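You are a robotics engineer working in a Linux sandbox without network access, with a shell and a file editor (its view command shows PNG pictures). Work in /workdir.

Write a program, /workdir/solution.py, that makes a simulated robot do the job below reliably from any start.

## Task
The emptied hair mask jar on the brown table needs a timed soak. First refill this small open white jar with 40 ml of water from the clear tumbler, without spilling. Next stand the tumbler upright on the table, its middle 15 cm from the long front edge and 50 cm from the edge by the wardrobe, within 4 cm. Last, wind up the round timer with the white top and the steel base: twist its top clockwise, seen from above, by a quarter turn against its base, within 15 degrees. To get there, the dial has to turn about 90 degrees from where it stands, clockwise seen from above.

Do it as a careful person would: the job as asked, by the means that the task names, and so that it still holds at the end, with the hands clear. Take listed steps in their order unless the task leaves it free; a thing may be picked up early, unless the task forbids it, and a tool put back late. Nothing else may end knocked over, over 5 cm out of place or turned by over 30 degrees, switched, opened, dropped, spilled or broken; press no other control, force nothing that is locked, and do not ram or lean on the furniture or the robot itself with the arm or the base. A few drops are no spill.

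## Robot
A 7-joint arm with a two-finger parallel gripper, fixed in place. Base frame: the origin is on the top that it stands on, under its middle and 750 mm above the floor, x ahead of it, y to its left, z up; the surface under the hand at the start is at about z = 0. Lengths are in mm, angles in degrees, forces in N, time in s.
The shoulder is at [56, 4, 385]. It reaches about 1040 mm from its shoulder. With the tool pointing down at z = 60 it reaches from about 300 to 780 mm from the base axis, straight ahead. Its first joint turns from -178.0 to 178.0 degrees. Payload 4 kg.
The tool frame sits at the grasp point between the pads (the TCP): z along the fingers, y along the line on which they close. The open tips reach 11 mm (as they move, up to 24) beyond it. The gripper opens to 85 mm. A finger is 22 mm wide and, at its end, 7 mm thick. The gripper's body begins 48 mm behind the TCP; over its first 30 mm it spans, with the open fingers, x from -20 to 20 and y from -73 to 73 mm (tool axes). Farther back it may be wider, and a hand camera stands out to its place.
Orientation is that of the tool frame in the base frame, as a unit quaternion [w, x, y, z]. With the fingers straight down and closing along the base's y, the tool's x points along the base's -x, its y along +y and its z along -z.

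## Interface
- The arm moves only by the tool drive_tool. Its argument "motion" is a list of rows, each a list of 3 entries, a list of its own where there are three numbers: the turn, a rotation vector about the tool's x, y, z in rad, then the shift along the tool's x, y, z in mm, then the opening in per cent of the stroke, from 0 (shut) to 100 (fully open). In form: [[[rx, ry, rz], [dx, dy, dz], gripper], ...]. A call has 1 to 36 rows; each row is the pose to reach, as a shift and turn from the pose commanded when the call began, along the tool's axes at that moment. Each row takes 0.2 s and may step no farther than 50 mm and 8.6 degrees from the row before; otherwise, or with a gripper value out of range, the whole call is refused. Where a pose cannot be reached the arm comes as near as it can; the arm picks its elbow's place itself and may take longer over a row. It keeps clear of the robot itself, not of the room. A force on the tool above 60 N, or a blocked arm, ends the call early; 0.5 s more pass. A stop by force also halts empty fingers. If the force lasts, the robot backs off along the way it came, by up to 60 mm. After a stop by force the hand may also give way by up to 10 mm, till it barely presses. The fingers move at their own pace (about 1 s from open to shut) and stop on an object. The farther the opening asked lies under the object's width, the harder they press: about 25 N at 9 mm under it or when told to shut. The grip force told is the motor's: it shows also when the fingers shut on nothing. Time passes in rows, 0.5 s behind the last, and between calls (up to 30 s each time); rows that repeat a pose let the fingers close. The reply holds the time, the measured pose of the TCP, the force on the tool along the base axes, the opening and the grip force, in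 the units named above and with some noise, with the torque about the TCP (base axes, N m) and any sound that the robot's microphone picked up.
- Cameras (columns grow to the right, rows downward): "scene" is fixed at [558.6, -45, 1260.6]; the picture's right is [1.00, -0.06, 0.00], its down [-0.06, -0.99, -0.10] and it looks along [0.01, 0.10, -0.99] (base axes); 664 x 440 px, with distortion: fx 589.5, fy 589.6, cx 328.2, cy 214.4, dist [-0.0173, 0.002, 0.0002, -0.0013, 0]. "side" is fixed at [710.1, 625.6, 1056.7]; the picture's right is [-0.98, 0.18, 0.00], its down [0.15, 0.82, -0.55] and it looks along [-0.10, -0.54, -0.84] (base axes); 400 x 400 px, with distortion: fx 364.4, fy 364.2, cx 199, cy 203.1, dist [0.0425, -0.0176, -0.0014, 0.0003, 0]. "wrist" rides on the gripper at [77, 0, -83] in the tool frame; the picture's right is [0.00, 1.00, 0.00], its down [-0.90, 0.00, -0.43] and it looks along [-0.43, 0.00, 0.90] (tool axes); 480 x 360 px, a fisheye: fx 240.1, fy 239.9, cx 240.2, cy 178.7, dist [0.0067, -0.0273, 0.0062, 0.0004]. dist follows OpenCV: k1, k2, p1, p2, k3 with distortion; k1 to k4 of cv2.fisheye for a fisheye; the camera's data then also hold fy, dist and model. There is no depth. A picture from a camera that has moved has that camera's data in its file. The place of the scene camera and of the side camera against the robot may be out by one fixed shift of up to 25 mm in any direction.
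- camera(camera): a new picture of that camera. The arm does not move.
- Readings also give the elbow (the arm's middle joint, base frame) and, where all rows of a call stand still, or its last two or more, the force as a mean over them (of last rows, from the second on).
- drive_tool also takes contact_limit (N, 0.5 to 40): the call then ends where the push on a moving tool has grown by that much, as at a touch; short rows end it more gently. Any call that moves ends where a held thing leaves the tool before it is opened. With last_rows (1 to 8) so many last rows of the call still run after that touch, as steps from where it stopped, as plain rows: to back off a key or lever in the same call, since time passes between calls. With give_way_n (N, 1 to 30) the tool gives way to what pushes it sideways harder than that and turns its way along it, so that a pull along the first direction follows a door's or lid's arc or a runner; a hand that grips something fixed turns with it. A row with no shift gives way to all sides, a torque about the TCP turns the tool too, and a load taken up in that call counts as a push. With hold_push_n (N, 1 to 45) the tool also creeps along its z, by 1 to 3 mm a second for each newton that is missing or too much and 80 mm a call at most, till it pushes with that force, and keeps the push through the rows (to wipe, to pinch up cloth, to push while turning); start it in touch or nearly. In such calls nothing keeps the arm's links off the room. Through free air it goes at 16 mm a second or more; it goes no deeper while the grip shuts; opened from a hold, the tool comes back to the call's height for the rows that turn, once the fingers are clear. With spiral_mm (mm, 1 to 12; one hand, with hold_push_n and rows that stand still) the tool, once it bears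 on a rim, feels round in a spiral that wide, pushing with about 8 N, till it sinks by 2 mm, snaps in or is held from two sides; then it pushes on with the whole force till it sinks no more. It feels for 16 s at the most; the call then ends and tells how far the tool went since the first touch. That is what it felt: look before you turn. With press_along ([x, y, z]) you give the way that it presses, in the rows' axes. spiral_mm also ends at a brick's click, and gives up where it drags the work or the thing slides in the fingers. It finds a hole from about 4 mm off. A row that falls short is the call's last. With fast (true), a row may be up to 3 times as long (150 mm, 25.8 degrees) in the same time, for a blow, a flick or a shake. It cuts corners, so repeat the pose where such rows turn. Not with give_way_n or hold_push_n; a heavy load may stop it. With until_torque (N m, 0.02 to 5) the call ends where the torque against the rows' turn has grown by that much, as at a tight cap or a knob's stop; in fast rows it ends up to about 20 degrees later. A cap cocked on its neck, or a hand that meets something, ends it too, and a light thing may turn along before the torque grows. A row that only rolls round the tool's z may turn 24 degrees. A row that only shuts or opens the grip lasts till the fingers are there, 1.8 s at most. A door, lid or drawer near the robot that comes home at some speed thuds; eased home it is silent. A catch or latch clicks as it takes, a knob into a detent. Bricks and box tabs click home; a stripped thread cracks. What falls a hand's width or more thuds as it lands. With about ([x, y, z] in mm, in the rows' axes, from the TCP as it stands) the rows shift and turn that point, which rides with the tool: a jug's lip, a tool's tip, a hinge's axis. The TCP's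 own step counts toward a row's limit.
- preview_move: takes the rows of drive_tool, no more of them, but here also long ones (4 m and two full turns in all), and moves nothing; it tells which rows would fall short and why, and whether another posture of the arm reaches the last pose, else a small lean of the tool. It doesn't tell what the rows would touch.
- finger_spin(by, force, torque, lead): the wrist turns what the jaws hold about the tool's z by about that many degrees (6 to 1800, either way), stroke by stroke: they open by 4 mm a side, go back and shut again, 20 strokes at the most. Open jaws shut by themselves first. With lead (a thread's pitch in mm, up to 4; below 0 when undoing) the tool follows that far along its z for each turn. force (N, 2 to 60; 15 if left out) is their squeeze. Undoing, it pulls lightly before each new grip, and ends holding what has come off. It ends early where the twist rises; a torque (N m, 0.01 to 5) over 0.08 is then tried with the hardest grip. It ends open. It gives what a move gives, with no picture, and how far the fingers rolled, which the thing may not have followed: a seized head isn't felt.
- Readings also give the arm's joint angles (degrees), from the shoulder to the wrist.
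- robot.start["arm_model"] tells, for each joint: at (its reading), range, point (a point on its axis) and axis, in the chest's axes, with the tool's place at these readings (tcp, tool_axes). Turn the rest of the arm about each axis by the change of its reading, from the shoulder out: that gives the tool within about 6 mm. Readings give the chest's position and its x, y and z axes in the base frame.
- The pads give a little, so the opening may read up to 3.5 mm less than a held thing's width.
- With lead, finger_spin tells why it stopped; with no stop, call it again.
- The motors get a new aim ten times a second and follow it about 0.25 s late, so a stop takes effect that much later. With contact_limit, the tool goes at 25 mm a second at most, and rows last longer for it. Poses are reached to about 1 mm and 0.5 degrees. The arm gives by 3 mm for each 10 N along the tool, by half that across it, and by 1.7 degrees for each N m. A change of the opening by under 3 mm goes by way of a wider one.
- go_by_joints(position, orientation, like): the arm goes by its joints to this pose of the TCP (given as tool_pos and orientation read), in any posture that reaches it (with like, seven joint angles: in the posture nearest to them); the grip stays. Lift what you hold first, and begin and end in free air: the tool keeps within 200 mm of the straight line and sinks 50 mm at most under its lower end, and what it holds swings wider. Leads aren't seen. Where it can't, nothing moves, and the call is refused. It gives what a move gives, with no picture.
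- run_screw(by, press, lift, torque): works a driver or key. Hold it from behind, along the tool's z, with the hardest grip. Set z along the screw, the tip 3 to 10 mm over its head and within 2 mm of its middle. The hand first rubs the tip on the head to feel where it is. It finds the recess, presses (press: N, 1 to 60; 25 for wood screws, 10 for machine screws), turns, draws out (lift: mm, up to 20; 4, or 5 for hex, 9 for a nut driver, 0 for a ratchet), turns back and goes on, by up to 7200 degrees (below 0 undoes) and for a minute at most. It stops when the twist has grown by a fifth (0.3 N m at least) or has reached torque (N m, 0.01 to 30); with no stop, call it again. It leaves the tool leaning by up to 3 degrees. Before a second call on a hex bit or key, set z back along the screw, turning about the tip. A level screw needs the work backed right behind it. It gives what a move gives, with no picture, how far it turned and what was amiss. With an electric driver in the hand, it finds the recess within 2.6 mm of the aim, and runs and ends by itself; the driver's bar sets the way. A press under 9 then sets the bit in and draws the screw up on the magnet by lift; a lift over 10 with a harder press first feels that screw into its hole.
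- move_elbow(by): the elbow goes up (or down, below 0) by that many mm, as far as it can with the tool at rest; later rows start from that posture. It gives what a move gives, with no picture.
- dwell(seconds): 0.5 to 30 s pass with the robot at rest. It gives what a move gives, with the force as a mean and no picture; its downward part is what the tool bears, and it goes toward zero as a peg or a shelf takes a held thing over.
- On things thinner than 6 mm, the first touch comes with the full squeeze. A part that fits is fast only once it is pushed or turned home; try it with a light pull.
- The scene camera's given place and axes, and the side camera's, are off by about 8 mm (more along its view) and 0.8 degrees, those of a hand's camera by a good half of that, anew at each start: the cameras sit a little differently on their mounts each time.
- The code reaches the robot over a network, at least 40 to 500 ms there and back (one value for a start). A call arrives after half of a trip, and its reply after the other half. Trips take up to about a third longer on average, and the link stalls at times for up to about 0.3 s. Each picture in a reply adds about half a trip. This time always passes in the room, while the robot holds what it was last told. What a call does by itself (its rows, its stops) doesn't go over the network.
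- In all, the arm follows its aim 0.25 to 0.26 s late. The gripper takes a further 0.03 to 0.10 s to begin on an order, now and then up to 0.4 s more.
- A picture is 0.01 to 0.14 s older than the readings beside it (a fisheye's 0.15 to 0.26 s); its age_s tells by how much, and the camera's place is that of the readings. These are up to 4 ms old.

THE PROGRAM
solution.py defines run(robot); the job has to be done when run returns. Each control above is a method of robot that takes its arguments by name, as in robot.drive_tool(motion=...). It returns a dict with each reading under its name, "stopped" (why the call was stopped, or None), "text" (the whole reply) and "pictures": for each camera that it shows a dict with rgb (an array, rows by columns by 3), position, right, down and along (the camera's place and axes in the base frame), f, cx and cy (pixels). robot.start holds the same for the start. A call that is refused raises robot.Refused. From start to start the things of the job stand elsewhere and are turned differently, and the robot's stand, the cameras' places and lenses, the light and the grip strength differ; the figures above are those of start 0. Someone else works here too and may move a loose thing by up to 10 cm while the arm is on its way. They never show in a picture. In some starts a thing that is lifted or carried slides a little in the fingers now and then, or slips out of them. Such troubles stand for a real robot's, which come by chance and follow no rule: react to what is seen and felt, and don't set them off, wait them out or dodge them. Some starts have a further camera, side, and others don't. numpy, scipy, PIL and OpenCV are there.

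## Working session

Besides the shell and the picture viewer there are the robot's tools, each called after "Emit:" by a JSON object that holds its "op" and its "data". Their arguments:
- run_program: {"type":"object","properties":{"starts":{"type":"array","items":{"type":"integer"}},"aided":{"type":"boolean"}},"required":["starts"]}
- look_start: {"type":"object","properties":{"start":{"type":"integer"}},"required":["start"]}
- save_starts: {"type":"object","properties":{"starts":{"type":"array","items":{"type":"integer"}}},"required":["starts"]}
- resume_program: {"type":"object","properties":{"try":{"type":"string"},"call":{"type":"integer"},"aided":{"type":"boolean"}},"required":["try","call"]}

Start 0 reads:
clock: 0.0
tool_pos: [426.3, -40.6, 387.3]
orientation: [0.0, 0.0, 1.0, 0.0]
ft_force: [0.9, -0.4, 0.8]
ft_torque: [-0.01, 0.01, 0.0]
gripper_width: 85.1
finger_force: 0.1
joint angles: [-132.2, -39.3, -82.1, 97.8, -38.8, 88.9, -126.7]
elbow: [236.9, 208.2, 707.1]
chest position: [-0.1, -0.1, 384.8]
chest axes: [[1.0, 0.0, 0.0], [0.0, 1.0, 0.0], [0.0, 0.0, 1.0]]
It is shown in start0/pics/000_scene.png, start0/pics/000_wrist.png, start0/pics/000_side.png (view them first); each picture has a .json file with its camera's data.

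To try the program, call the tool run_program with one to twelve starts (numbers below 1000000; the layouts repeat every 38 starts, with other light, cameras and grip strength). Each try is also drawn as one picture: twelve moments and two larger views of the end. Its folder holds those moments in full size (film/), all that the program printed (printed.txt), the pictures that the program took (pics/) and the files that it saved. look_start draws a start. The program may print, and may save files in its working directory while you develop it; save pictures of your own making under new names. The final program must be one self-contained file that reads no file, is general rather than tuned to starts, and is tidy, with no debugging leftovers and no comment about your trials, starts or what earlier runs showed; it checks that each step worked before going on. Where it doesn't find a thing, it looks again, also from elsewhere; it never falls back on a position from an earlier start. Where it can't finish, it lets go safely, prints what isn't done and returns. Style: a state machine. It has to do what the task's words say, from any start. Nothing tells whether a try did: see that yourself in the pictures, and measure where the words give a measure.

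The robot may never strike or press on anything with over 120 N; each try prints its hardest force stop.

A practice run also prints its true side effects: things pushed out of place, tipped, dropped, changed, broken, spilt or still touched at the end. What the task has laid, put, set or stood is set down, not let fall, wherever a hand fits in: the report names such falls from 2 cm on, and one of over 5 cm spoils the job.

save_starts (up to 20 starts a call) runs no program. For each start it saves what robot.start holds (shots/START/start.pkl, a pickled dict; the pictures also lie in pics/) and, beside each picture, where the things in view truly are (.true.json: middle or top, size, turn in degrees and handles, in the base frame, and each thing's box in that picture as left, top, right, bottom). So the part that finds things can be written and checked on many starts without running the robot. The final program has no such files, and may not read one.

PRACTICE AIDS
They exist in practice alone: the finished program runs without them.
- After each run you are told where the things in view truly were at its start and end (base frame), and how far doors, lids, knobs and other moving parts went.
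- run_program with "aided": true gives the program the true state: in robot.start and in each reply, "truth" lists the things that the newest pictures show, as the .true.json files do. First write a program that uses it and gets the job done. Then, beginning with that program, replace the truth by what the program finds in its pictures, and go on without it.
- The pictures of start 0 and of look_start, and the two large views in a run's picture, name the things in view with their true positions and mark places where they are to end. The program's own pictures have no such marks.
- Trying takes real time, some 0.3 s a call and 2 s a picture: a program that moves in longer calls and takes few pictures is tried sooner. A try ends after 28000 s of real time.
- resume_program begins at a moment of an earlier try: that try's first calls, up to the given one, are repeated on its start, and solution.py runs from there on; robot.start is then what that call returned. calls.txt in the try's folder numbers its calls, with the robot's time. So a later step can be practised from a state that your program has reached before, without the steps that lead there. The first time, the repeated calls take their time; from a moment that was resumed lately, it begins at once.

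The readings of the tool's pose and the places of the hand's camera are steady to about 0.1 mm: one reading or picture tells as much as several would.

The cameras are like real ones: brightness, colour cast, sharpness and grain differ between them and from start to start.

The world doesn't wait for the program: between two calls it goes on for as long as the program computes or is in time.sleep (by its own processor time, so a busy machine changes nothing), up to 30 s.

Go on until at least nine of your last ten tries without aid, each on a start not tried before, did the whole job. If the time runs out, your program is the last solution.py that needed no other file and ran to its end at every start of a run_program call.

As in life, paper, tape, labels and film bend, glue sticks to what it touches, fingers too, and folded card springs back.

```bash
cd /workdir; ls -laR . | head -50; cat start0/pics/*.json; nproc; python -c "import cv2, numpy, scipy; print(cv2.__version__, numpy.__version__, scipy.__version__)"
```

```text
.:
total 16
drwxr-xr-x  4 agent agent 4096 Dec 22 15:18 .
drwxr-xr-x 22 root  root  4096 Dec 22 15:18 ..
drwxr-xr-x  2 agent agent 4096 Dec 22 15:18 pics
drwxr-xr-x  3 agent agent 4096 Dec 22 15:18 start0

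./pics:
total 8
drwxr-xr-x 2 agent agent 4096 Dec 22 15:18 .
drwxr-xr-x 4 agent agent 4096 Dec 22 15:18 ..

./start0:
total 12
drwxr-xr-x 3 agent agent 4096 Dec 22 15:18 .
drwxr-xr-x 4 agent agent 4096 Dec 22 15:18 ..
drwxr-xr-x 2 agent agent 4096 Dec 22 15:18 pics

./start0/pics:
total 768
drwxr-xr-x 2 agent agent   4096 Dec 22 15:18 .
drwxr-xr-x 3 agent agent   4096 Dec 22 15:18 ..
-rw-r--r-- 1 agent agent    273 Jan  1  1970 000_scene.json
-rw-r--r-- 1 agent agent 350853 Jan  1  1970 000_scene.png
-rw-r--r-- 1 agent agent    273 Jan  1  1970 000_side.json
-rw-r--r-- 1 agent agent 199375 Jan  1  1970 000_side.png
-rw-r--r-- 1 agent agent    269 Jan  1  1970 000_wrist.json
-rw-r--r-- 1 agent agent 209790 Jan  1  1970 000_wrist.png
{"position": [558.6, -45.0, 1260.6], "right": [0.998, -0.0639, 0.0], "down": [-0.0635, -0.9925, -0.1044], "along": [0.0067, 0.1042, -0.9945], "f": 589.5, "cx": 328.2, "cy": 214.4, "fy": 589.6, "dist": [-0.0173, 0.002, 0.0002, -0.0013, 0], "model": "radial", "age_s": 0.069}{"position": [710.1, 625.6, 1056.7], "right": [-0.984, 0.1782, 0.0], "down": [0.1488, 0.8217, -0.5502], "along": [-0.098, -0.5414, -0.8351], "f": 364.4, "cx": 199.0, "cy": 203.1, "fy": 364.2, "dist": [0.0425, -0.0176, -0.0014, 0.0003, 0], "model": "radial", "age_s": 0.057}{"position": [349.0, -40.1, 471.1], "right": [-0.0001, 1.0, 0.0012], "down": [0.9027, -0.0005, 0.4304], "along": [0.4304, 0.0011, -0.9027], "f": 240.1, "cx": 240.2, "cy": 178.7, "fy": 239.9, "dist": [0.0067, -0.0273, 0.0062, 0.0004], "model": "fisheye", "age_s": 0.167}2
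4.12.0 2.3.5 1.16.1
```

View /workdir/start0/pics/000_scene.png

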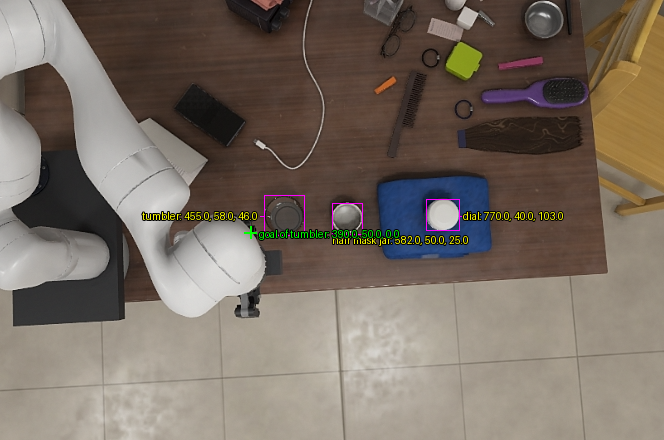

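View /workdir/start0/pics/000_wrist.png

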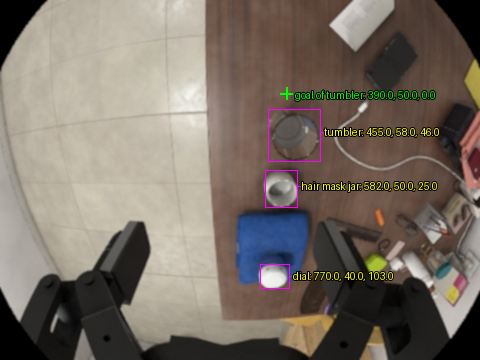

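View /workdir/start0/pics/000_side.png

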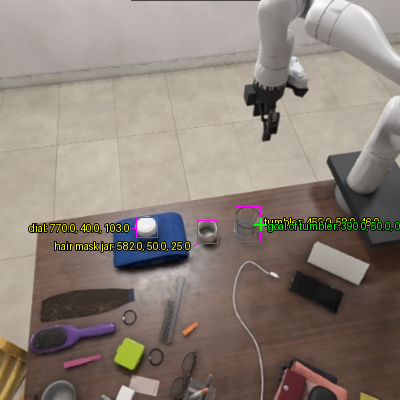

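Emit:
{"op": "save_starts", "data": {"starts": [0,1,2,3,4,5,6,7,8,9,10,11,12,13,14,15,16,17,18,19]}}

```text
shots/0: start.pkl, pics/000_scene.true.json, pics/000_wrist.true.json, pics/000_side.true.json
shots/1: start.pkl, pics/000_scene.true.json, pics/000_wrist.true.json, pics/000_side.true.json
shots/2: start.pkl, pics/000_scene.true.json, pics/000_wrist.true.json, pics/000_side.true.json
shots/3: start.pkl, pics/000_scene.true.json, pics/000_wrist.true.json, pics/000_side.true.json
shots/4: start.pkl, pics/000_scene.true.json, pics/000_wrist.true.json, pics/000_side.true.json
shots/5: start.pkl, pics/000_scene.true.json, pics/000_wrist.true.json, pics/000_side.true.json
shots/6: start.pkl, pics/000_scene.true.json, pics/000_wrist.true.json, pics/000_side.true.json
shots/7: start.pkl, pics/000_scene.true.json, pics/000_wrist.true.json, pics/000_side.true.json
shots/8: start.pkl, pics/000_scene.true.json, pics/000_wrist.true.json, pics/000_side.true.json
shots/9: start.pkl, pics/000_scene.true.json, pics/000_wrist.true.json, pics/000_side.true.json
shots/10: start.pkl, pics/000_scene.true.json, pics/000_wrist.true.json, pics/000_side.true.json
shots/11: start.pkl, pics/000_scene.true.json, pics/000_wrist.true.json, pics/000_side.true.json
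shots/12: start.pkl, pics/000_scene.true.json, pics/000_wrist.true.json, pics/000_side.true.json
shots/13: start.pkl, pics/000_scene.true.json, pics/000_wrist.true.json, pics/000_side.true.json
shots/14: start.pkl, pics/000_scene.true.json, pics/000_wrist.true.json, pics/000_side.true.json
shots/15: start.pkl, pics/000_scene.true.json, pics/000_wrist.true.json, pics/000_side.true.json
shots/16: start.pkl, pics/000_scene.true.json, pics/000_wrist.true.json, pics/000_side.true.json
shots/17: start.pkl, pics/000_scene.true.json, pics/000_wrist.true.json, pics/000_side.true.json
shots/18: start.pkl, pics/000_scene.true.json, pics/000_wrist.true.json, pics/000_side.true.json
shots/19: start.pkl, pics/000_scene.true.json, pics/000_wrist.true.json, pics/000_side.true.json
```

Emit:
{"op": "look_start", "data": {"start": 1}}

```text
clock: 0.0
tool_pos: [402.5, 212.2, 287.8]
orientation: [0.0, 0.0, 1.0, 0.0]
ft_force: [-1.5, -0.3, 0.5]
ft_torque: [-0.02, -0.02, 0.02]
gripper_width: 84.9
finger_force: 0.1
joint angles: [12.0, 22.9, -26.6, 104.2, 12.2, 55.6, 136.3]
elbow: [220.6, 29.8, 774.2]
chest position: [-0.0, -0.1, 384.8]
chest axes: [[1.0, 0.0, 0.0], [0.0, 1.0, 0.0], [0.0, 0.0, 1.0]]
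pictures: runs/002_start1/pics/000_scene.png, runs/002_start1/pics/000_wrist.png, runs/002_start1/pics/000_side.png
```

Emit:
{"op": "save_starts", "data": {"starts": [20,21,22,23,24,25,26,27,28,29,30,31,32,33,34,35,36,37,38,39]}}

```text
shots/20: start.pkl, pics/000_scene.true.json, pics/000_wrist.true.json, pics/000_side.true.json
shots/21: start.pkl, pics/000_scene.true.json, pics/000_wrist.true.json, pics/000_side.true.json
shots/22: start.pkl, pics/000_scene.true.json, pics/000_wrist.true.json, pics/000_side.true.json
shots/23: start.pkl, pics/000_scene.true.json, pics/000_wrist.true.json, pics/000_side.true.json
shots/24: start.pkl, pics/000_scene.true.json, pics/000_wrist.true.json, pics/000_side.true.json
shots/25: start.pkl, pics/000_scene.true.json, pics/000_wrist.true.json, pics/000_side.true.json
shots/26: start.pkl, pics/000_scene.true.json, pics/000_wrist.true.json, pics/000_side.true.json
shots/27: start.pkl, pics/000_scene.true.json, pics/000_wrist.true.json, pics/000_side.true.json
shots/28: start.pkl, pics/000_scene.true.json, pics/000_wrist.true.json, pics/000_side.true.json
shots/29: start.pkl, pics/000_scene.true.json, pics/000_wrist.true.json, pics/000_side.true.json
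shots/30: start.pkl, pics/000_scene.true.json, pics/000_wrist.true.json, pics/000_side.true.json
shots/31: start.pkl, pics/000_scene.true.json, pics/000_wrist.true.json, pics/000_side.true.json
shots/32: start.pkl, pics/000_scene.true.json, pics/000_wrist.true.json, pics/000_side.true.json
shots/33: start.pkl, pics/000_scene.true.json, pics/000_wrist.true.json, pics/000_side.true.json
shots/34: start.pkl, pics/000_scene.true.json, pics/000_wrist.true.json, pics/000_side.true.json
shots/35: start.pkl, pics/000_scene.true.json, pics/000_wrist.true.json, pics/000_side.true.json
shots/36: start.pkl, pics/000_scene.true.json, pics/000_wrist.true.json, pics/000_side.true.json
shots/37: start.pkl, pics/000_scene.true.json, pics/000_wrist.true.json, pics/000_side.true.json
shots/38: start.pkl, pics/000_scene.true.json, pics/000_wrist.true.json, pics/000_side.true.json
shots/39: start.pkl, pics/000_scene.true.json, pics/000_wrist.true.json, pics/000_side.true.json
```

```bash
cd /workdir; ls shots/0/pics; cat shots/0/pics/*.true.json; python - <<'E'
import pickle
s=pickle.load(open('shots/0/start.pkl','rb'))
for k,v in s.items():
    if k=='pictures':
        for c,p in v.items(): print(c,{a:(b if a!='rgb' else b.shape) for a,b in p.items()})
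    else: print(k,repr(v))
E
```

```text
000_scene.json
000_scene.png
000_scene.true.json
000_side.json
000_side.png
000_side.true.json
000_wrist.json
000_wrist.png
000_wrist.true.json
{"time_s": 0.0, "things": [{"name": "tumbler", "centre": [455.0, 58.0, 46.0], "size": [80.0, 78.0, 92.0], "yaw": -126.0, "tilt": 0, "foot_top_z": [0.0, 92.0], "box": [264, 195, 304, 235]}, {"name": "hair mask jar", "centre": [582.0, 50.0, 25.0], "size": [64.0, 64.0, 49.0], "yaw": 150.0, "tilt": 0, "foot_top_z": [0.0, 49.0], "box": [332, 203, 362, 234]}, {"name": "table front strip", "top": [510.0, 28.0, 0.0], "size": [1200.0, 250.0], "yaw": 0.0}, {"name": "dial", "centre": [770.0, 40.0, 103.0], "moves": "turns", "axis": [0.0, 0.0, -1.0], "pivot": [770.0, 40.0, 95.0], "now": 0.0, "shut_open": [0.0, 355.0], "box": [426, 199, 459, 230]}]}{"time_s": 0.0, "things": [{"name": "tumbler", "centre": [455.0, 58.0, 46.0], "size": [80.0, 78.0, 92.0], "yaw": -126.0, "tilt": 0, "foot_top_z": [0.0, 92.0], "box": [235, 206, 260, 241]}, {"name": "hair mask jar", "centre": [582.0, 50.0, 25.0], "size": [64.0, 64.0, 49.0], "yaw": 150.0, "tilt": 0, "foot_top_z": [0.0, 49.0], "box": [197, 220, 217, 243]}, {"name": "table front strip", "top": [510.0, 28.0, 0.0], "size": [1200.0, 250.0], "yaw": 0.0}, {"name": "dial", "centre": [770.0, 40.0, 103.0], "moves": "turns", "axis": [0.0, 0.0, -1.0], "pivot": [770.0, 40.0, 95.0], "now": 0.0, "shut_open": [0.0, 355.0], "box": [136, 217, 157, 237]}]}{"time_s": 0.0, "things": [{"name": "tumbler", "centre": [455.0, 58.0, 46.0], "size": [80.0, 78.0, 92.0], "yaw": -126.0, "tilt": 0, "foot_top_z": [0.0, 92.0], "box": [268, 109, 320, 161]}, {"name": "hair mask jar", "centre": [582.0, 50.0, 25.0], "size": [64.0, 64.0, 49.0], "yaw": 150.0, "tilt": 0, "foot_top_z": [0.0, 49.0], "box":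 [265, 170, 297, 207]}, {"name": "table front strip", "top": [510.0, 28.0, 0.0], "size": [1200.0, 250.0], "yaw": 0.0}, {"name": "dial", "centre": [770.0, 40.0, 103.0], "moves": "turns", "axis": [0.0, 0.0, -1.0], "pivot": [770.0, 40.0, 95.0], "now": 0.0, "shut_open": [0.0, 355.0], "box": [260, 264, 289, 288]}]}stopped None
text 'clock: 0.0\ntool_pos: [426.3, -40.6, 387.3]\norientation: [0.0, 0.0, 1.0, 0.0]\nft_force: [0.9, -0.4, 0.8]\nft_torque: [-0.01, 0.01, 0.0]\ngripper_width: 85.1\nfinger_force: 0.1\njoint angles: [-132.2, -39.3, -82.1, 97.8, -38.8, 88.9, -126.7]\nelbow: [236.9, 208.2, 707.1]\nchest position: [-0.1, -0.1, 384.8]\nchest axes: [[1.0, 0.0, 0.0], [0.0, 1.0, 0.0], [0.0, 0.0, 1.0]]'
clock 0.0
tool_pos [426.3, -40.6, 387.3]
orientation [0.0, 0.0, 1.0, 0.0]
ft_force [0.9, -0.4, 0.8]
ft_torque [-0.01, 0.01, 0.0]
gripper_width 85.1
finger_force 0.1
joint angles [-132.2, -39.3, -82.1, 97.8, -38.8, 88.9, -126.7]
elbow [236.9, 208.2, 707.1]
chest position [-0.1, -0.1, 384.8]
chest axes [[1.0, 0.0, 0.0], [0.0, 1.0, 0.0], [0.0, 0.0, 1.0]]
scene {'position': array([ 558.6,  -45. , 1260.6]), 'right': array([ 0.998 , -0.0639,  0.    ]), 'down': array([-0.0635, -0.9925, -0.1044]), 'along': array([ 0.0067,  0.1042, -0.9945]), 'f': 589.5, 'cx': 328.2, 'cy': 214.4, 'fy': 589.6, 'dist': array([-0.0173,  0.002 ,  0.0002, -0.0013,  0.    ]), 'model': 'radial', 'age_s': 0.069, 'rgb': (440, 664, 3)}
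wrist {'position': array([349. , -40.1, 471.1]), 'right': array([-1.0e-04,  1.0e+00,  1.2e-03]), 'down': array([ 9.027e-01, -5.000e-04,  4.304e-01]), 'along': array([ 0.4304,  0.0011, -0.9027]), 'f': 240.1, 'cx': 240.2, 'cy': 178.7, 'fy': 239.9, 'dist': array([ 0.0067, -0.0273,  0.0062,  0.0004]), 'model': 'fisheye', 'age_s': 0.167, 'rgb': (360, 480, 3)}
side {'position': array([ 710.1,  625.6, 1056.7]), 'right': array([-0.984 ,  0.1782,  0.    ]), 'down': array([ 0.1488,  0.8217, -0.5502]), 'along': array([-0.098 , -0.5414, -0.8351]), 'f': 364.4, 'cx': 199.0, 'cy': 203.1, 'fy': 364.2, 'dist': array([ 0.0425, -0.0176, -0.0014,  0.0003,  0.    ]), 'model': 'radial', 'age_s': 0.057, 'rgb': (400, 400, 3)}
arm_model {'at': [-132.23, -39.27, -82.06, 97.8, -38.83, 88.95, -126.7], 'range': [[-175.0, 175.0], [-126.0, 126.0], [-175.0, 175.0], [2.0, 145.0], [-175.0, 175.0], [-117.0, 117.0], [-175.0, 175.0]], 'point': [[60.0, 0.0, -128.3], [56.0, 3.6, 0.0], [140.8, 106.5, 162.9], [234.2, 208.1, 321.8], [362.7, 44.1, 314.0], [426.2, -40.8, 312.0], [426.3, -40.6, 144.6]], 'axis': [[0.0, 0.0, 1.0], [0.7404, -0.6721, 0.0], [-0.4254, -0.4686, -0.7742], [0.6177, 0.4748, -0.6269], [-0.5976, 0.8016, 0.0184], [0.8017, 0.5977, 0.0001], [-0.0001, 0.0, 1.0]], 'slides': [False, False, False, False, False, False, False], 'tcp': [426.3, -40.6, 2.5], 'tool_axes': [[-1.0, 0.0, -0.0001], [0.0, 1.0, 0.0], [0.0001, 0.0, -1.0]]}
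```

```bash
cd /workdir; python - <<'E'
import pickle,json,glob
import numpy as np, cv2
for i in range(40):
    s=pickle.load(open(f'shots/{i}/start.pkl','rb'))
    T={}
    for f in sorted(glob.glob(f'shots/{i}/pics/*.true.json')):
        for t in json.load(open(f))['things']: T.setdefault(t['name'],t)
    g=lambda n,k: T[n][k] if n in T else None
    print(i,len(s['pictures']),s['tool_pos'],'T',g('tumbler','centre'),g('tumbler','size'),'J',g('hair mask jar','centre'),g('hair mask jar','size'),'D',g('dial','centre'),g('dial','now'),'S',g('table front strip','top'),g('table front strip','size'),g('table front strip','yaw'), [k for k in T if k not in('tumbler','hair mask jar','dial','table front strip')])
for i in range(40):
    s=pickle.load(open(f'shots/{i}/start.pkl','rb'))
    p=s['pictures']
    print(i,s['orientation'],s['joint angles'],s['chest position'],p['scene']['position'],p['scene']['rgb'].shape,p['scene']['f'],p['wrist']['rgb'].shape,p['wrist']['f'],p.get('side',{}).get('position'))
for c in range(4):
    ims=[]
    for i in range(c*9,c*9+9):
        s=pickle.load(open(f'shots/{i}/start.pkl','rb'))
        im=cv2.resize(s['pictures']['scene']['rgb'][:,:,::-1].copy(),(664,440)); cv2.putText(im,str(i),(10,430),0,1,(0,0,255),2); ims.append(im)
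    cv2.imwrite(f'pics/scenes{c}.png',np.vstack([np.hstack(ims[k*3:k*3+3]) for k in range(3)]))
E
```

```text
0 3 [426.3, -40.6, 387.3] T [455.0, 58.0, 46.0] [80.0, 78.0, 92.0] J [582.0, 50.0, 25.0] [64.0, 64.0, 49.0] D [770.0, 40.0, 103.0] 0.0 S [510.0, 28.0, 0.0] [1200.0, 250.0] 0.0 []
1 3 [402.5, 212.2, 287.8] T [462.0, 23.0, 46.0] [80.0, 78.0, 92.0] J [573.0, -35.0, 25.0] [64.0, 64.0, 49.0] D [770.0, -10.0, 103.0] 0.0 S [510.0, -22.0, 0.0] [1200.0, 250.0] 0.0 ['charging plug', 'phone', 'charging cable', 'folded notice', 'card wallet flap', 'card wallet', 'radio tuning knob', 'trinket box lid', 'radio volume knob', 'sticker booklet cover', 'sticker booklet', 'trinket box']
2 3 [335.3, -315.0, 365.8] T [470.0, 70.0, 46.0] [80.0, 78.0, 92.0] J [522.0, -20.0, 25.0] [64.0, 64.0, 49.0] D [770.0, -10.0, 103.0] 0.0 S [510.0, -22.0, 0.0] [1200.0, 250.0] 0.0 []
3 3 [505.1, -200.3, 343.2] T [556.0, -37.0, 46.0] [80.0, 78.0, 92.0] J [537.0, 92.0, 25.0] [64.0, 64.0, 49.0] D [770.0, 40.0, 103.0] 0.0 S [510.0, 28.0, 0.0] [1200.0, 250.0] 0.0 ['kitchen timer']
4 3 [412.1, -353.9, 338.3] T [510.0, -53.0, 46.0] [80.0, 78.0, 92.0] J [559.0, 52.0, 25.0] [64.0, 64.0, 49.0] D [770.0, -10.0, 103.0] 0.0 S [510.0, -22.0, 0.0] [1200.0, 250.0] 0.0 []
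5 3 [484.8, -130.4, 386.2] T [467.0, 32.0, 46.0] [80.0, 78.0, 92.0] J [529.0, -82.0, 25.0] [64.0, 64.0, 49.0] D [770.0, -10.0, 103.0] 0.0 S [510.0, -22.0, 0.0] [1200.0, 250.0] 0.0 ['kitchen timer']
6 3 [334.8, -271.4, 320.8] T [457.0, 18.0, 46.0] [80.0, 78.0, 92.0] J [561.0, -32.0, 25.0] [64.0, 64.0, 49.0] D [770.0, -10.0, 103.0] 0.0 S [510.0, -22.0, 0.0] [1200.0, 250.0] 0.0 []
7 3 [391.2, 332.5, 292.3] T [510.0, -68.0, 46.0] [80.0, 78.0, 92.0] J [483.0, 54.0, 25.0] [64.0, 64.0, 49.0] D [720.0, -10.0, 103.0] 0.0 S [460.0, -22.0, 0.0] [1200.0, 250.0] 0.0 ['card wallet flap', 'card wallet', 'trinket box lid', 'trinket box', 'sticker booklet cover', 'sticker booklet', 'radio tuning knob', 'charging cable', 'radio volume knob', 'hand towel', 'radio', 'charging plug']
8 3 [386.2, -332.8, 328.9] T [474.0, 18.0, 46.0] [80.0, 78.0, 92.0] J [490.0, -94.0, 25.0] [64.0, 64.0, 49.0] D [770.0, -10.0, 103.0] 0.0 S [510.0, -22.0, 0.0] [1200.0, 250.0] 0.0 []
9 3 [537.7, 79.5, 330.9] T [496.0, -3.0, 46.0] [80.0, 78.0, 92.0] J [504.0, 104.0, 25.0] [64.0, 64.0, 49.0] D [770.0, 40.0, 103.0] 0.0 S [510.0, 28.0, 0.0] [1200.0, 250.0] 0.0 ['kitchen timer', 'charging plug', 'folded hand towel', 'dressing comb', 'orange hair clip jaw', 'orange hair clip']
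10 3 [510.6, -186.2, 291.1] T [461.0, 59.0, 46.0] [80.0, 78.0, 92.0] J [507.0, -72.0, 25.0] [64.0, 64.0, 49.0] D [770.0, -10.0, 103.0] 0.0 S [510.0, -22.0, 0.0] [1200.0, 250.0] 0.0 ['kitchen timer', 'folded hand towel']
11 3 [543.5, -163.3, 292.4] T [456.0, 87.0, 46.0] [80.0, 78.0, 92.0] J [585.0, 56.0, 25.0] [64.0, 64.0, 49.0] D [770.0, 40.0, 103.0] 0.0 S [510.0, 28.0, 0.0] [1200.0, 250.0] 0.0 ['kitchen timer', 'folded hand towel']
12 3 [521.7, -151.9, 297.1] T [584.0, -65.0, 46.0] [80.0, 78.0, 92.0] J [490.0, 31.0, 25.0] [64.0, 64.0, 49.0] D [770.0, -10.0, 103.0] 0.0 S [510.0, -22.0, 0.0] [1200.0, 250.0] 0.0 ['kitchen timer', 'folded hand towel']
13 3 [535.0, -94.6, 334.9] T [567.0, 66.0, 46.0] [80.0, 78.0, 92.0] J [561.0, -46.0, 25.0] [64.0, 64.0, 49.0] D [770.0, -10.0, 103.0] 0.0 S [510.0, -22.0, 0.0] [1200.0, 250.0] 0.0 ['kitchen timer', 'folded hand towel', 'charging plug']
14 3 [427.5, 287.0, 390.0] T [452.0, 9.0, 46.0] [80.0, 78.0, 92.0] J [563.0, 36.0, 25.0] [64.0, 64.0, 49.0] D [770.0, -10.0, 103.0] 0.0 S [510.0, -22.0, 0.0] [1200.0, 250.0] 0.0 ['card wallet flap', 'trinket box lid', 'card wallet', 'trinket box', 'sticker booklet cover', 'sticker booklet', 'radio tuning knob', 'charging cable', 'radio volume knob', 'charging plug', 'hand towel', 'phone']
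15 3 [406.5, -366.9, 299.6] T [471.0, 32.0, 46.0] [80.0, 78.0, 92.0] J [596.0, -57.0, 25.0] [64.0, 64.0, 49.0] D [770.0, -10.0, 103.0] 0.0 S [510.0, -22.0, 0.0] [1200.0, 250.0] 0.0 []
16 3 [335.6, -314.2, 386.9] T [410.0, 10.0, 46.0] [80.0, 78.0, 92.0] J [522.0, -32.0, 25.0] [64.0, 64.0, 49.0] D [720.0, -10.0, 103.0] 0.0 S [460.0, -22.0, 0.0] [1200.0, 250.0] 0.0 []
17 3 [524.8, 140.9, 351.3] T [499.0, 98.0, 46.0] [80.0, 78.0, 92.0] J [556.0, -31.0, 25.0] [64.0, 64.0, 49.0] D [770.0, 40.0, 103.0] 0.0 S [510.0, 28.0, 0.0] [1200.0, 250.0] 0.0 ['charging plug', 'kitchen timer', 'folded hand towel', 'charging cable', 'orange hair clip jaw', 'dressing comb', 'orange hair clip', 'phone']
18 3 [476.1, -262.3, 348.2] T [470.0, 70.0, 46.0] [80.0, 78.0, 92.0] J [544.0, -38.0, 25.0] [64.0, 64.0, 49.0] D [770.0, -10.0, 103.0] 0.0 S [510.0, -22.0, 0.0] [1200.0, 250.0] 0.0 []
19 3 [394.6, 349.1, 335.0] T [470.0, 70.0, 46.0] [80.0, 78.0, 92.0] J [518.0, -48.0, 25.0] [64.0, 64.0, 49.0] D [770.0, -10.0, 103.0] 0.0 S [510.0, -22.0, 0.0] [1200.0, 250.0] 0.0 ['trinket box lid', 'card wallet flap', 'card wallet', 'trinket box', 'sticker booklet cover', 'sticker booklet', 'radio tuning knob', 'hand towel', 'radio volume knob', 'charging cable', 'radio', 'phone']
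20 3 [444.1, -312.4, 384.3] T [523.0, 113.0, 46.0] [80.0, 78.0, 92.0] J [509.0, -6.0, 25.0] [64.0, 64.0, 49.0] D [770.0, 40.0, 103.0] 0.0 S [510.0, 28.0, 0.0] [1200.0, 250.0] 0.0 []
21 3 [350.5, -242.2, 312.0] T [459.0, 33.0, 46.0] [80.0, 78.0, 92.0] J [599.0, -1.0, 25.0] [64.0, 64.0, 49.0] D [770.0, 40.0, 103.0] 0.0 S [510.0, 28.0, 0.0] [1200.0, 250.0] 0.0 []
22 3 [538.6, -72.0, 313.4] T [478.0, -50.0, 46.0] [80.0, 78.0, 92.0] J [587.0, 26.0, 25.0] [64.0, 64.0, 49.0] D [770.0, -10.0, 103.0] 0.0 S [510.0, -22.0, 0.0] [1200.0, 250.0] 0.0 ['kitchen timer', 'folded hand towel', 'charging plug']
23 3 [498.7, 160.0, 304.5] T [484.0, 34.0, 46.0] [80.0, 78.0, 92.0] J [580.0, 100.0, 25.0] [64.0, 64.0, 49.0] D [770.0, 40.0, 103.0] 0.0 S [510.0, 28.0, 0.0] [1200.0, 250.0] 0.0 ['charging plug', 'kitchen timer', 'charging cable', 'phone', 'orange hair clip jaw', 'orange hair clip', 'dressing comb', 'folded hand towel', 'folded notice', 'radio tuning knob', 'card wallet flap', 'card wallet']
24 3 [518.1, -60.4, 282.8] T [463.0, -25.0, 46.0] [80.0, 78.0, 92.0] J [600.0, -20.0, 25.0] [64.0, 64.0, 49.0] D [770.0, -10.0, 103.0] 0.0 S [510.0, -22.0, 0.0] [1200.0, 250.0] 0.0 ['kitchen timer', 'folded hand towel', 'charging plug']
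25 3 [459.6, -18.6, 373.4] T [479.0, -49.0, 46.0] [80.0, 78.0, 92.0] J [576.0, -46.0, 25.0] [64.0, 64.0, 49.0] D [770.0, -10.0, 103.0] 0.0 S [510.0, -22.0, 0.0] [1200.0, 250.0] 0.0 ['charging plug', 'kitchen timer']
26 3 [426.0, 173.4, 369.6] T [487.0, -21.0, 46.0] [80.0, 78.0, 92.0] J [591.0, -75.0, 25.0] [64.0, 64.0, 49.0] D [770.0, -10.0, 103.0] 0.0 S [510.0, -22.0, 0.0] [1200.0, 250.0] 0.0 ['charging plug', 'phone', 'charging cable', 'card wallet flap', 'folded notice', 'card wallet', 'trinket box lid', 'radio tuning knob', 'sticker booklet cover', 'sticker booklet', 'trinket box', 'radio volume knob']
27 3 [542.4, 34.3, 312.4] T [514.0, 79.0, 46.0] [80.0, 78.0, 92.0] J [564.0, -72.0, 25.0] [64.0, 64.0, 49.0] D [770.0, 40.0, 103.0] 0.0 S [510.0, 28.0, 0.0] [1200.0, 250.0] 0.0 ['kitchen timer', 'folded hand towel', 'charging plug', 'dressing comb']
28 3 [493.5, -228.0, 324.9] T [553.0, -82.0, 46.0] [80.0, 78.0, 92.0] J [545.0, 17.0, 25.0] [64.0, 64.0, 49.0] D [770.0, -10.0, 103.0] 0.0 S [510.0, -22.0, 0.0] [1200.0, 250.0] 0.0 ['kitchen timer']
29 3 [522.7, 148.4, 280.0] T [470.0, 70.0, 46.0] [80.0, 78.0, 92.0] J [502.0, -24.0, 25.0] [64.0, 64.0, 49.0] D [770.0, -10.0, 103.0] 0.0 S [510.0, -22.0, 0.0] [1200.0, 250.0] 0.0 ['charging plug', 'charging cable', 'orange hair clip jaw', 'orange hair clip', 'dressing comb', 'kitchen timer', 'phone', 'radio tuning knob', 'card wallet flap', 'folded hand towel', 'card wallet', 'radio volume knob']
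30 3 [526.6, 133.9, 289.1] T [472.0, 26.0, 46.0] [80.0, 78.0, 92.0] J [591.0, 41.0, 25.0] [64.0, 64.0, 49.0] D [770.0, -10.0, 103.0] 0.0 S [510.0, -22.0, 0.0] [1200.0, 250.0] 0.0 ['charging plug', 'charging cable', 'kitchen timer', 'orange hair clip jaw', 'orange hair clip', 'dressing comb', 'phone', 'folded hand towel', 'radio tuning knob', 'card wallet flap', 'card wallet', 'radio volume knob']
31 3 [537.8, 78.9, 317.6] T [456.0, 72.0, 46.0] [80.0, 78.0, 92.0] J [527.0, -68.0, 25.0] [64.0, 64.0, 49.0] D [770.0, 40.0, 103.0] 0.0 S [510.0, 28.0, 0.0] [1200.0, 250.0] 0.0 ['kitchen timer', 'charging plug', 'folded hand towel', 'dressing comb', 'orange hair clip jaw', 'orange hair clip', 'charging cable']
32 3 [451.1, 249.8, 349.9] T [470.0, 70.0, 46.0] [80.0, 78.0, 92.0] J [513.0, -27.0, 25.0] [64.0, 64.0, 49.0] D [770.0, -10.0, 103.0] 0.0 S [510.0, -22.0, 0.0] [1200.0, 250.0] 0.0 ['card wallet flap', 'card wallet', 'trinket box lid', 'charging plug', 'charging cable', 'sticker booklet cover', 'trinket box', 'radio tuning knob', 'sticker booklet', 'phone', 'radio volume knob', 'hand towel']
33 3 [431.0, 185.5, 378.5] T [502.0, 65.0, 46.0] [80.0, 78.0, 92.0] J [492.0, -33.0, 25.0] [64.0, 64.0, 49.0] D [770.0, -10.0, 103.0] 0.0 S [510.0, -22.0, 0.0] [1200.0, 250.0] 0.0 ['charging plug', 'phone', 'card wallet flap', 'charging cable', 'card wallet', 'trinket box lid', 'folded notice', 'radio tuning knob', 'sticker booklet cover', 'trinket box', 'sticker booklet', 'radio volume knob']
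34 3 [513.2, -179.5, 319.6] T [515.0, 50.0, 46.0] [80.0, 78.0, 92.0] J [470.0, -118.0, 25.0] [64.0, 64.0, 49.0] D [770.0, -10.0, 103.0] 0.0 S [510.0, -22.0, 0.0] [1200.0, 250.0] 0.0 ['kitchen timer', 'folded hand towel']
35 3 [432.8, 260.7, 305.5] T [489.0, 55.0, 46.0] [80.0, 78.0, 92.0] J [556.0, -74.0, 25.0] [64.0, 64.0, 49.0] D [770.0, -10.0, 103.0] 0.0 S [510.0, -22.0, 0.0] [1200.0, 250.0] 0.0 ['card wallet flap', 'card wallet', 'charging plug', 'trinket box lid', 'charging cable', 'radio tuning knob', 'phone', 'sticker booklet cover', 'sticker booklet', 'trinket box', 'radio volume knob', 'hand towel']
36 3 [491.6, -226.0, 337.8] T [478.0, 47.0, 46.0] [80.0, 78.0, 92.0] J [578.0, -34.0, 25.0] [64.0, 64.0, 49.0] D [770.0, -10.0, 103.0] 0.0 S [510.0, -22.0, 0.0] [1200.0, 250.0] 0.0 ['kitchen timer']
37 3 [385.2, 322.0, 323.2] T [470.0, 70.0, 46.0] [80.0, 78.0, 92.0] J [500.0, -31.0, 25.0] [64.0, 64.0, 49.0] D [770.0, -10.0, 103.0] 0.0 S [510.0, -22.0, 0.0] [1200.0, 250.0] 0.0 ['trinket box lid', 'card wallet flap', 'card wallet', 'trinket box', 'sticker booklet cover', 'sticker booklet', 'radio tuning knob', 'radio volume knob', 'phone', 'hand towel', 'charging cable', 'charging plug']
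38 3 [543.0, 22.4, 295.3] T [455.0, 58.0, 46.0] [80.0, 78.0, 92.0] J [582.0, 50.0, 25.0] [64.0, 64.0, 49.0] D [770.0, 40.0, 103.0] 0.0 S [510.0, 28.0, 0.0] [1200.0, 250.0] 0.0 ['kitchen timer', 'folded hand towel', 'charging plug', 'dressing comb']
39 3 [385.6, 313.6, 287.4] T [462.0, 23.0, 46.0] [80.0, 78.0, 92.0] J [573.0, -35.0, 25.0] [64.0, 64.0, 49.0] D [770.0, -10.0, 103.0] 0.0 S [510.0, -22.0, 0.0] [1200.0, 250.0] 0.0 ['card wallet flap', 'trinket box lid', 'card wallet', 'trinket box', 'sticker booklet cover', 'sticker booklet', 'radio tuning knob', 'phone', 'radio volume knob', 'charging cable', 'charging plug', 'hand towel']
0 [0.0, 0.0, 1.0, 0.0] [-132.2, -39.3, -82.1, 97.8, -38.8, 88.9, -126.7] [-0.1, -0.1, 384.8] [ 558.6  -45.  1260.6] (440, 664, 3) 589.5 (360, 480, 3) 240.1 [ 710.1  625.6 1056.7]
1 [0.0, 0.0, 1.0, 0.0] [12.0, 22.9, -26.6, 104.2, 12.2, 55.6, 136.3] [-0.0, -0.1, 384.8] [ 467.1  -82.4 1262. ] (440, 664, 3) 554.4 (360, 480, 3) 240.1 [ 919.9 -723.8  832.4]
2 [0.0, 0.0, 1.0, 0.0] [-46.6, 17.1, 3.2, 93.7, -1.0, 69.2, -129.9] [0.1, -0.2, 384.8] [ 162.    89.5 1208.4] (440, 664, 3) 457.2 (360, 480, 3) 240.1 [1048.6  480.7  934.1]
3 [0.0, 0.0, 1.0, 0.0] [-2.2, 29.5, 35.6, 83.6, -17.5, 72.5, -140.4] [0.1, -0.2, 384.8] [ 236.6  273.7 1198.7] (440, 664, 3) 589.5 (360, 480, 3) 240.1 [1012.   554.3  953.3]
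4 [0.0, 0.0, 1.0, 0.0] [-42.7, 28.8, 4.3, 80.8, -2.2, 70.4, -132.8] [0.0, 0.1, 384.9] [ 621.3 -385.3 1252.6] (440, 664, 3) 566.5 (360, 480, 3) 240.1 [1354.6 -564.9  726.6]
5 [0.0, 0.0, 1.0, 0.0] [17.6, 24.7, 52.5, 87.4, -19.9, 77.7, -143.4] [-0.1, -0.1, 384.8] [ 586.6   31.7 1258.7] (440, 664, 3) 386.7 (360, 480, 3) 240.1 [144.2 638.  951.1]
6 [0.0, 0.0, 1.0, 0.0] [-41.9, 15.8, 3.7, 104.7, -1.2, 59.5, -134.0] [-0.0, 0.1, 384.7] [ 671.9   87.5 1250.7] (440, 664, 3) 384.1 (360, 480, 3) 240.1 [ 941.3 -652.3 1005.3]
7 [0.0, 0.0, 1.0, 0.0] [39.6, 28.2, -8.1, 91.6, 4.4, 60.5, 131.2] [0.1, 0.0, 384.5] [ 364.  -330.2 1198.4] (440, 664, 3) 570.2 (360, 480, 3) 240.1 [1131.2  162.9 1051.2]
8 [0.0, 0.0, 1.0, 0.0] [-42.5, 25.0, 4.8, 88.9, -2.2, 66.1, -132.3] [-0.0, 0.0, 384.8] [ 609.3   10.1 1275.6] (440, 664, 3) 380.6 (360, 480, 3) 240.1 [ 815.8 -753.7 1023.8]
9 [0.0, 0.0, 1.0, 0.0] [-21.7, 37.8, -54.6, 83.5, 31.2, 74.7, 144.6] [0.1, 0.0, 384.9] [ 215.6  287.7 1560.1] (440, 664, 3) 589.5 (360, 480, 3) 240.1 [ 38.7 561.7 994.5]
10 [0.0, -0.001, 1.0, 0.0] [0.6, 33.0, 37.1, 89.2, -21.3, 64.9, -138.8] [0.0, 0.0, 384.6] [ 656.1  154.8 1237.5] (440, 664, 3) 577.2 (360, 480, 3) 240.1 [523.3 668.4 999. ]
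11 [0.0, 0.0, 1.0, 0.0] [6.8, 37.4, 44.0, 84.3, -26.8, 69.1, -139.2] [-0.1, -0.1, 384.8] [ 329.3  228.  1231.5] (440, 664, 3) 589.5 (360, 480, 3) 240.1 [ -54.1 -656.7  842.8]
12 [0.0, 0.0, 1.0, 0.0] [8.9, 34.0, 44.2, 89.1, -25.1, 67.2, -139.8] [-0.0, 0.2, 384.9] [ 648.5   73.  1249.3] (440, 664, 3) 377.9 (360, 480, 3) 240.1 [1264.3   70.5  940.5]
13 [0.0, 0.0, 1.0, 0.0] [19.2, 32.9, 50.5, 85.6, -25.9, 73.6, -145.9] [-0.1, -0.1, 385.0] [ 722.2  192.5 1217.6] (440, 664, 3) 516.4 (360, 480, 3) 240.1 [ -82.5 -866.1 1159.2]
14 [0.0, 0.0, 1.0, 0.0] [26.7, 23.6, -17.0, 80.7, 6.9, 76.7, 136.1] [-0.2, 0.1, 384.8] [ 351.1 -168.8 1242.3] (440, 664, 3) 456.4 (360, 480, 3) 240.1 [-234.9 -946.3  880.9]
15 [0.0, 0.0, 1.0, 0.0] [-43.4, 31.5, 5.5, 83.9, -3.2, 64.8, -130.6] [0.0, 0.2, 384.8] [ 745.9   14.9 1256.1] (440, 664, 3) 371.3 (360, 480, 3) 240.1 [1050.5 -855.8  811.4]
16 [0.0, 0.0, 1.0, 0.0] [-42.9, 16.1, 8.0, 91.1, -2.3, 72.9, -128.7] [0.2, 0.0, 384.8] [ 138.5  -21.3 1233. ] (440, 664, 3) 384.8 (360, 480, 3) 240.1 [1225.3  -91.   964.6]
17 [0.0, 0.0, 1.0, 0.0] [-11.8, 34.9, -49.7, 80.9, 26.7, 76.3, 141.1] [0.0, 0.0, 384.8] [ 543.3 -343.7 1196.4] (440, 664, 3) 589.5 (360, 480, 3) 240.1 [1187.3 -372.3  912.3]
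18 [0.0, 0.0, 1.0, 0.0] [-16.4, 28.4, 25.5, 81.9, -12.4, 72.5, -137.0] [0.0, -0.1, 384.6] [ 585.5  -66.1 1271.9] (440, 664, 3) 589.5 (360, 480, 3) 240.1 [1188.2 -161.7 1027.5]
19 [0.0, 0.0, 1.0, 0.0] [40.8, 27.4, -8.2, 84.3, 4.0, 68.6, 130.5] [0.1, -0.1, 384.8] [ 365.   -98.6 1264.1] (440, 664, 3) 397.1 (360, 480, 3) 240.1 [1257.9 -342.9  857.7]
20 [0.0, 0.0, 1.0, -0.001] [-30.3, 26.6, 14.4, 76.3, -6.5, 77.9, -135.4] [-0.1, 0.1, 384.6] [ 894.1 -168.  1215.9] (440, 664, 3) 589.5 (360, 480, 3) 240.1 [822.  670.5 932.6]
21 [0.0, 0.0, 1.0, 0.0] [-29.7, 15.5, 13.0, 107.2, -4.1, 57.7, -135.6] [-0.1, 0.0, 384.7] [ 310.4  343.8 1190.7] (440, 664, 3) 589.5 (360, 480, 3) 240.1 [1162.4 -568.3  881.4]
22 [0.001, 0.0, 1.0, 0.0] [22.8, 34.8, 52.2, 88.1, -28.5, 71.1, -146.3] [0.0, 0.0, 384.6] [ 738.3  303.6 1184.9] (440, 664, 3) 589.5 (360, 480, 3) 240.1 [ 937.9 -709.  1356.5]
23 [0.0, 0.0, 1.0, 0.0] [-7.4, 33.7, -43.9, 90.1, 24.8, 66.4, 138.3] [-0.0, -0.0, 384.8] [ 648.5 -227.9 1221.7] (440, 664, 3) 589.5 (360, 480, 3) 240.1 [ 929.4 -743.7  791.8]
24 [0.001, 0.0, 1.0, 0.0] [25.1, 34.3, 51.6, 95.5, -29.3, 64.6, -145.4] [-0.1, -0.1, 384.8] [ 654.5  306.1 1200.4] (440, 664, 3) 589.5 (360, 480, 3) 240.1 [1401.8  122.9  755.4]
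25 [0.001, 0.001, 1.0, 0.0] [123.7, -43.3, 86.5, 97.5, 43.3, 86.9, 138.6] [-0.1, -0.1, 384.8] [ 577.5  226.7 1231.9] (440, 664, 3) 589.5 (360, 480, 3) 240.1 [ 220.7 -780.5  889.8]
26 [0.0, 0.0, 1.0, 0.0] [-5.0, 20.1, -41.2, 94.5, 13.9, 70.7, 140.9] [-0.0, 0.2, 384.9] [ 342.  -248.2 1216.9] (440, 664, 3) 546.0 (360, 480, 3) 240.1 [1377.1 -244.3  751. ]
27 [0.0, 0.0, 1.0, 0.0] [-28.2, 40.1, -57.0, 85.6, 34.4, 73.0, 147.3] [0.1, -0.1, 384.7] [  28.6  232.5 1514.8] (440, 664, 3) 589.5 (360, 480, 3) 240.1 [ 284.4 -568.5 1055.4]
28 [0.0, 0.0, 1.0, -0.001] [-9.4, 29.8, 29.4, 85.2, -15.1, 68.9, -139.0] [-0.1, -0.1, 384.8] [ 847.2 -288.2 1191.3] (440, 664, 3) 588.6 (360, 480, 3) 240.1 [ -195.2 -1088.    893.5]
29 [0.0, 0.0, 1.0, 0.0] [-8.4, 37.8, -43.5, 88.4, 27.8, 65.0, 138.9] [0.1, -0.1, 384.8] [ 643.3 -125.8 1244.7] (440, 664, 3) 589.5 (360, 480, 3) 240.1 [ 846.8 -701.   919.8]
30 [0.0, 0.0, 1.0, 0.0] [-12.1, 38.5, -47.5, 87.6, 29.8, 67.2, 139.0] [-0.0, -0.2, 384.8] [ 826.3 -119.4 1204.1] (440, 664, 3) 435.3 (360, 480, 3) 240.1 [1046.9 -695.1  797.6]
31 [0.0, 0.0, 1.0, 0.0] [-22.1, 39.0, -55.1, 85.0, 32.7, 73.1, 143.4] [0.1, 0.1, 385.0] [ 680.4 -356.5 1179.4] (440, 664, 3) 589.5 (360, 480, 3) 240.1 [  96.  -543.8 1003.5]
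32 [0.0, 0.0, 1.0, 0.0] [14.3, 26.5, -27.7, 86.0, 12.7, 70.6, 136.3] [-0.0, 0.0, 385.0] [ 858.4   -1.7 1214.3] (440, 664, 3) 399.3 (360, 480, 3) 240.1 [ 425.7 -594.8 1055. ]
33 [0.0, 0.0, 1.0, 0.0] [-1.8, 20.6, -39.3, 91.6, 13.5, 72.7, 140.3] [-0.2, 0.2, 384.7] [ 552.8 -178.3 1246.5] (440, 664, 3) 544.7 (360, 480, 3) 240.1 [1248.3 -324.5  885.4]
34 [0.001, 0.0, 1.0, 0.0] [4.2, 32.1, 42.0, 86.6, -22.2, 69.9, -138.9] [-0.1, 0.1, 384.8] [ 264.3  318.4 1176.4] (440, 664, 3) 589.5 (360, 480, 3) 240.1 [1322.6  240.2  828.1]
35 [0.0, 0.0, 1.0, 0.0] [18.5, 27.4, -24.2, 92.9, 12.3, 62.3, 134.0] [-0.1, -0.1, 384.9] [ 771.5 -267.3 1191.1] (440, 664, 3) 589.5 (360, 480, 3) 240.1 [   8.8 -619.4  873.5]
36 [0.0, 0.0, 1.0, 0.0] [-8.4, 29.0, 30.9, 84.3, -15.3, 70.9, -138.9] [0.1, 0.2, 384.9] [ 684.7  -80.5 1255.9] (440, 664, 3) 589.5 (360, 480, 3) 240.1 [1376.8  222.3  758.1]
37 [0.0, 0.0, 1.0, 0.0] [38.4, 24.9, -9.1, 90.9, 4.2, 64.6, 131.6] [0.0, -0.1, 384.9] [ 744.5 -216.  1215.8] (440, 664, 3) 538.6 (360, 480, 3) 240.1 [1265.   629.4  759.3]
38 [0.0, 0.0, 1.0, 0.0] [-31.5, 43.8, -61.8, 87.2, 39.6, 73.0, 144.5] [0.1, -0.1, 384.9] [ 493.5  421.5 1189.1] (440, 664, 3) 589.5 (360, 480, 3) 240.1 [ 827.  -619.8  980.6]
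39 [0.0, 0.0, 1.0, 0.0] [38.4, 26.5, -7.7, 95.5, 4.0, 58.3, 132.5] [0.0, -0.1, 384.7] [ 564.5  -95.6 1268.4] (440, 664, 3) 581.6 (360, 480, 3) 240.1 [ 771.  -604.   996.5]
```

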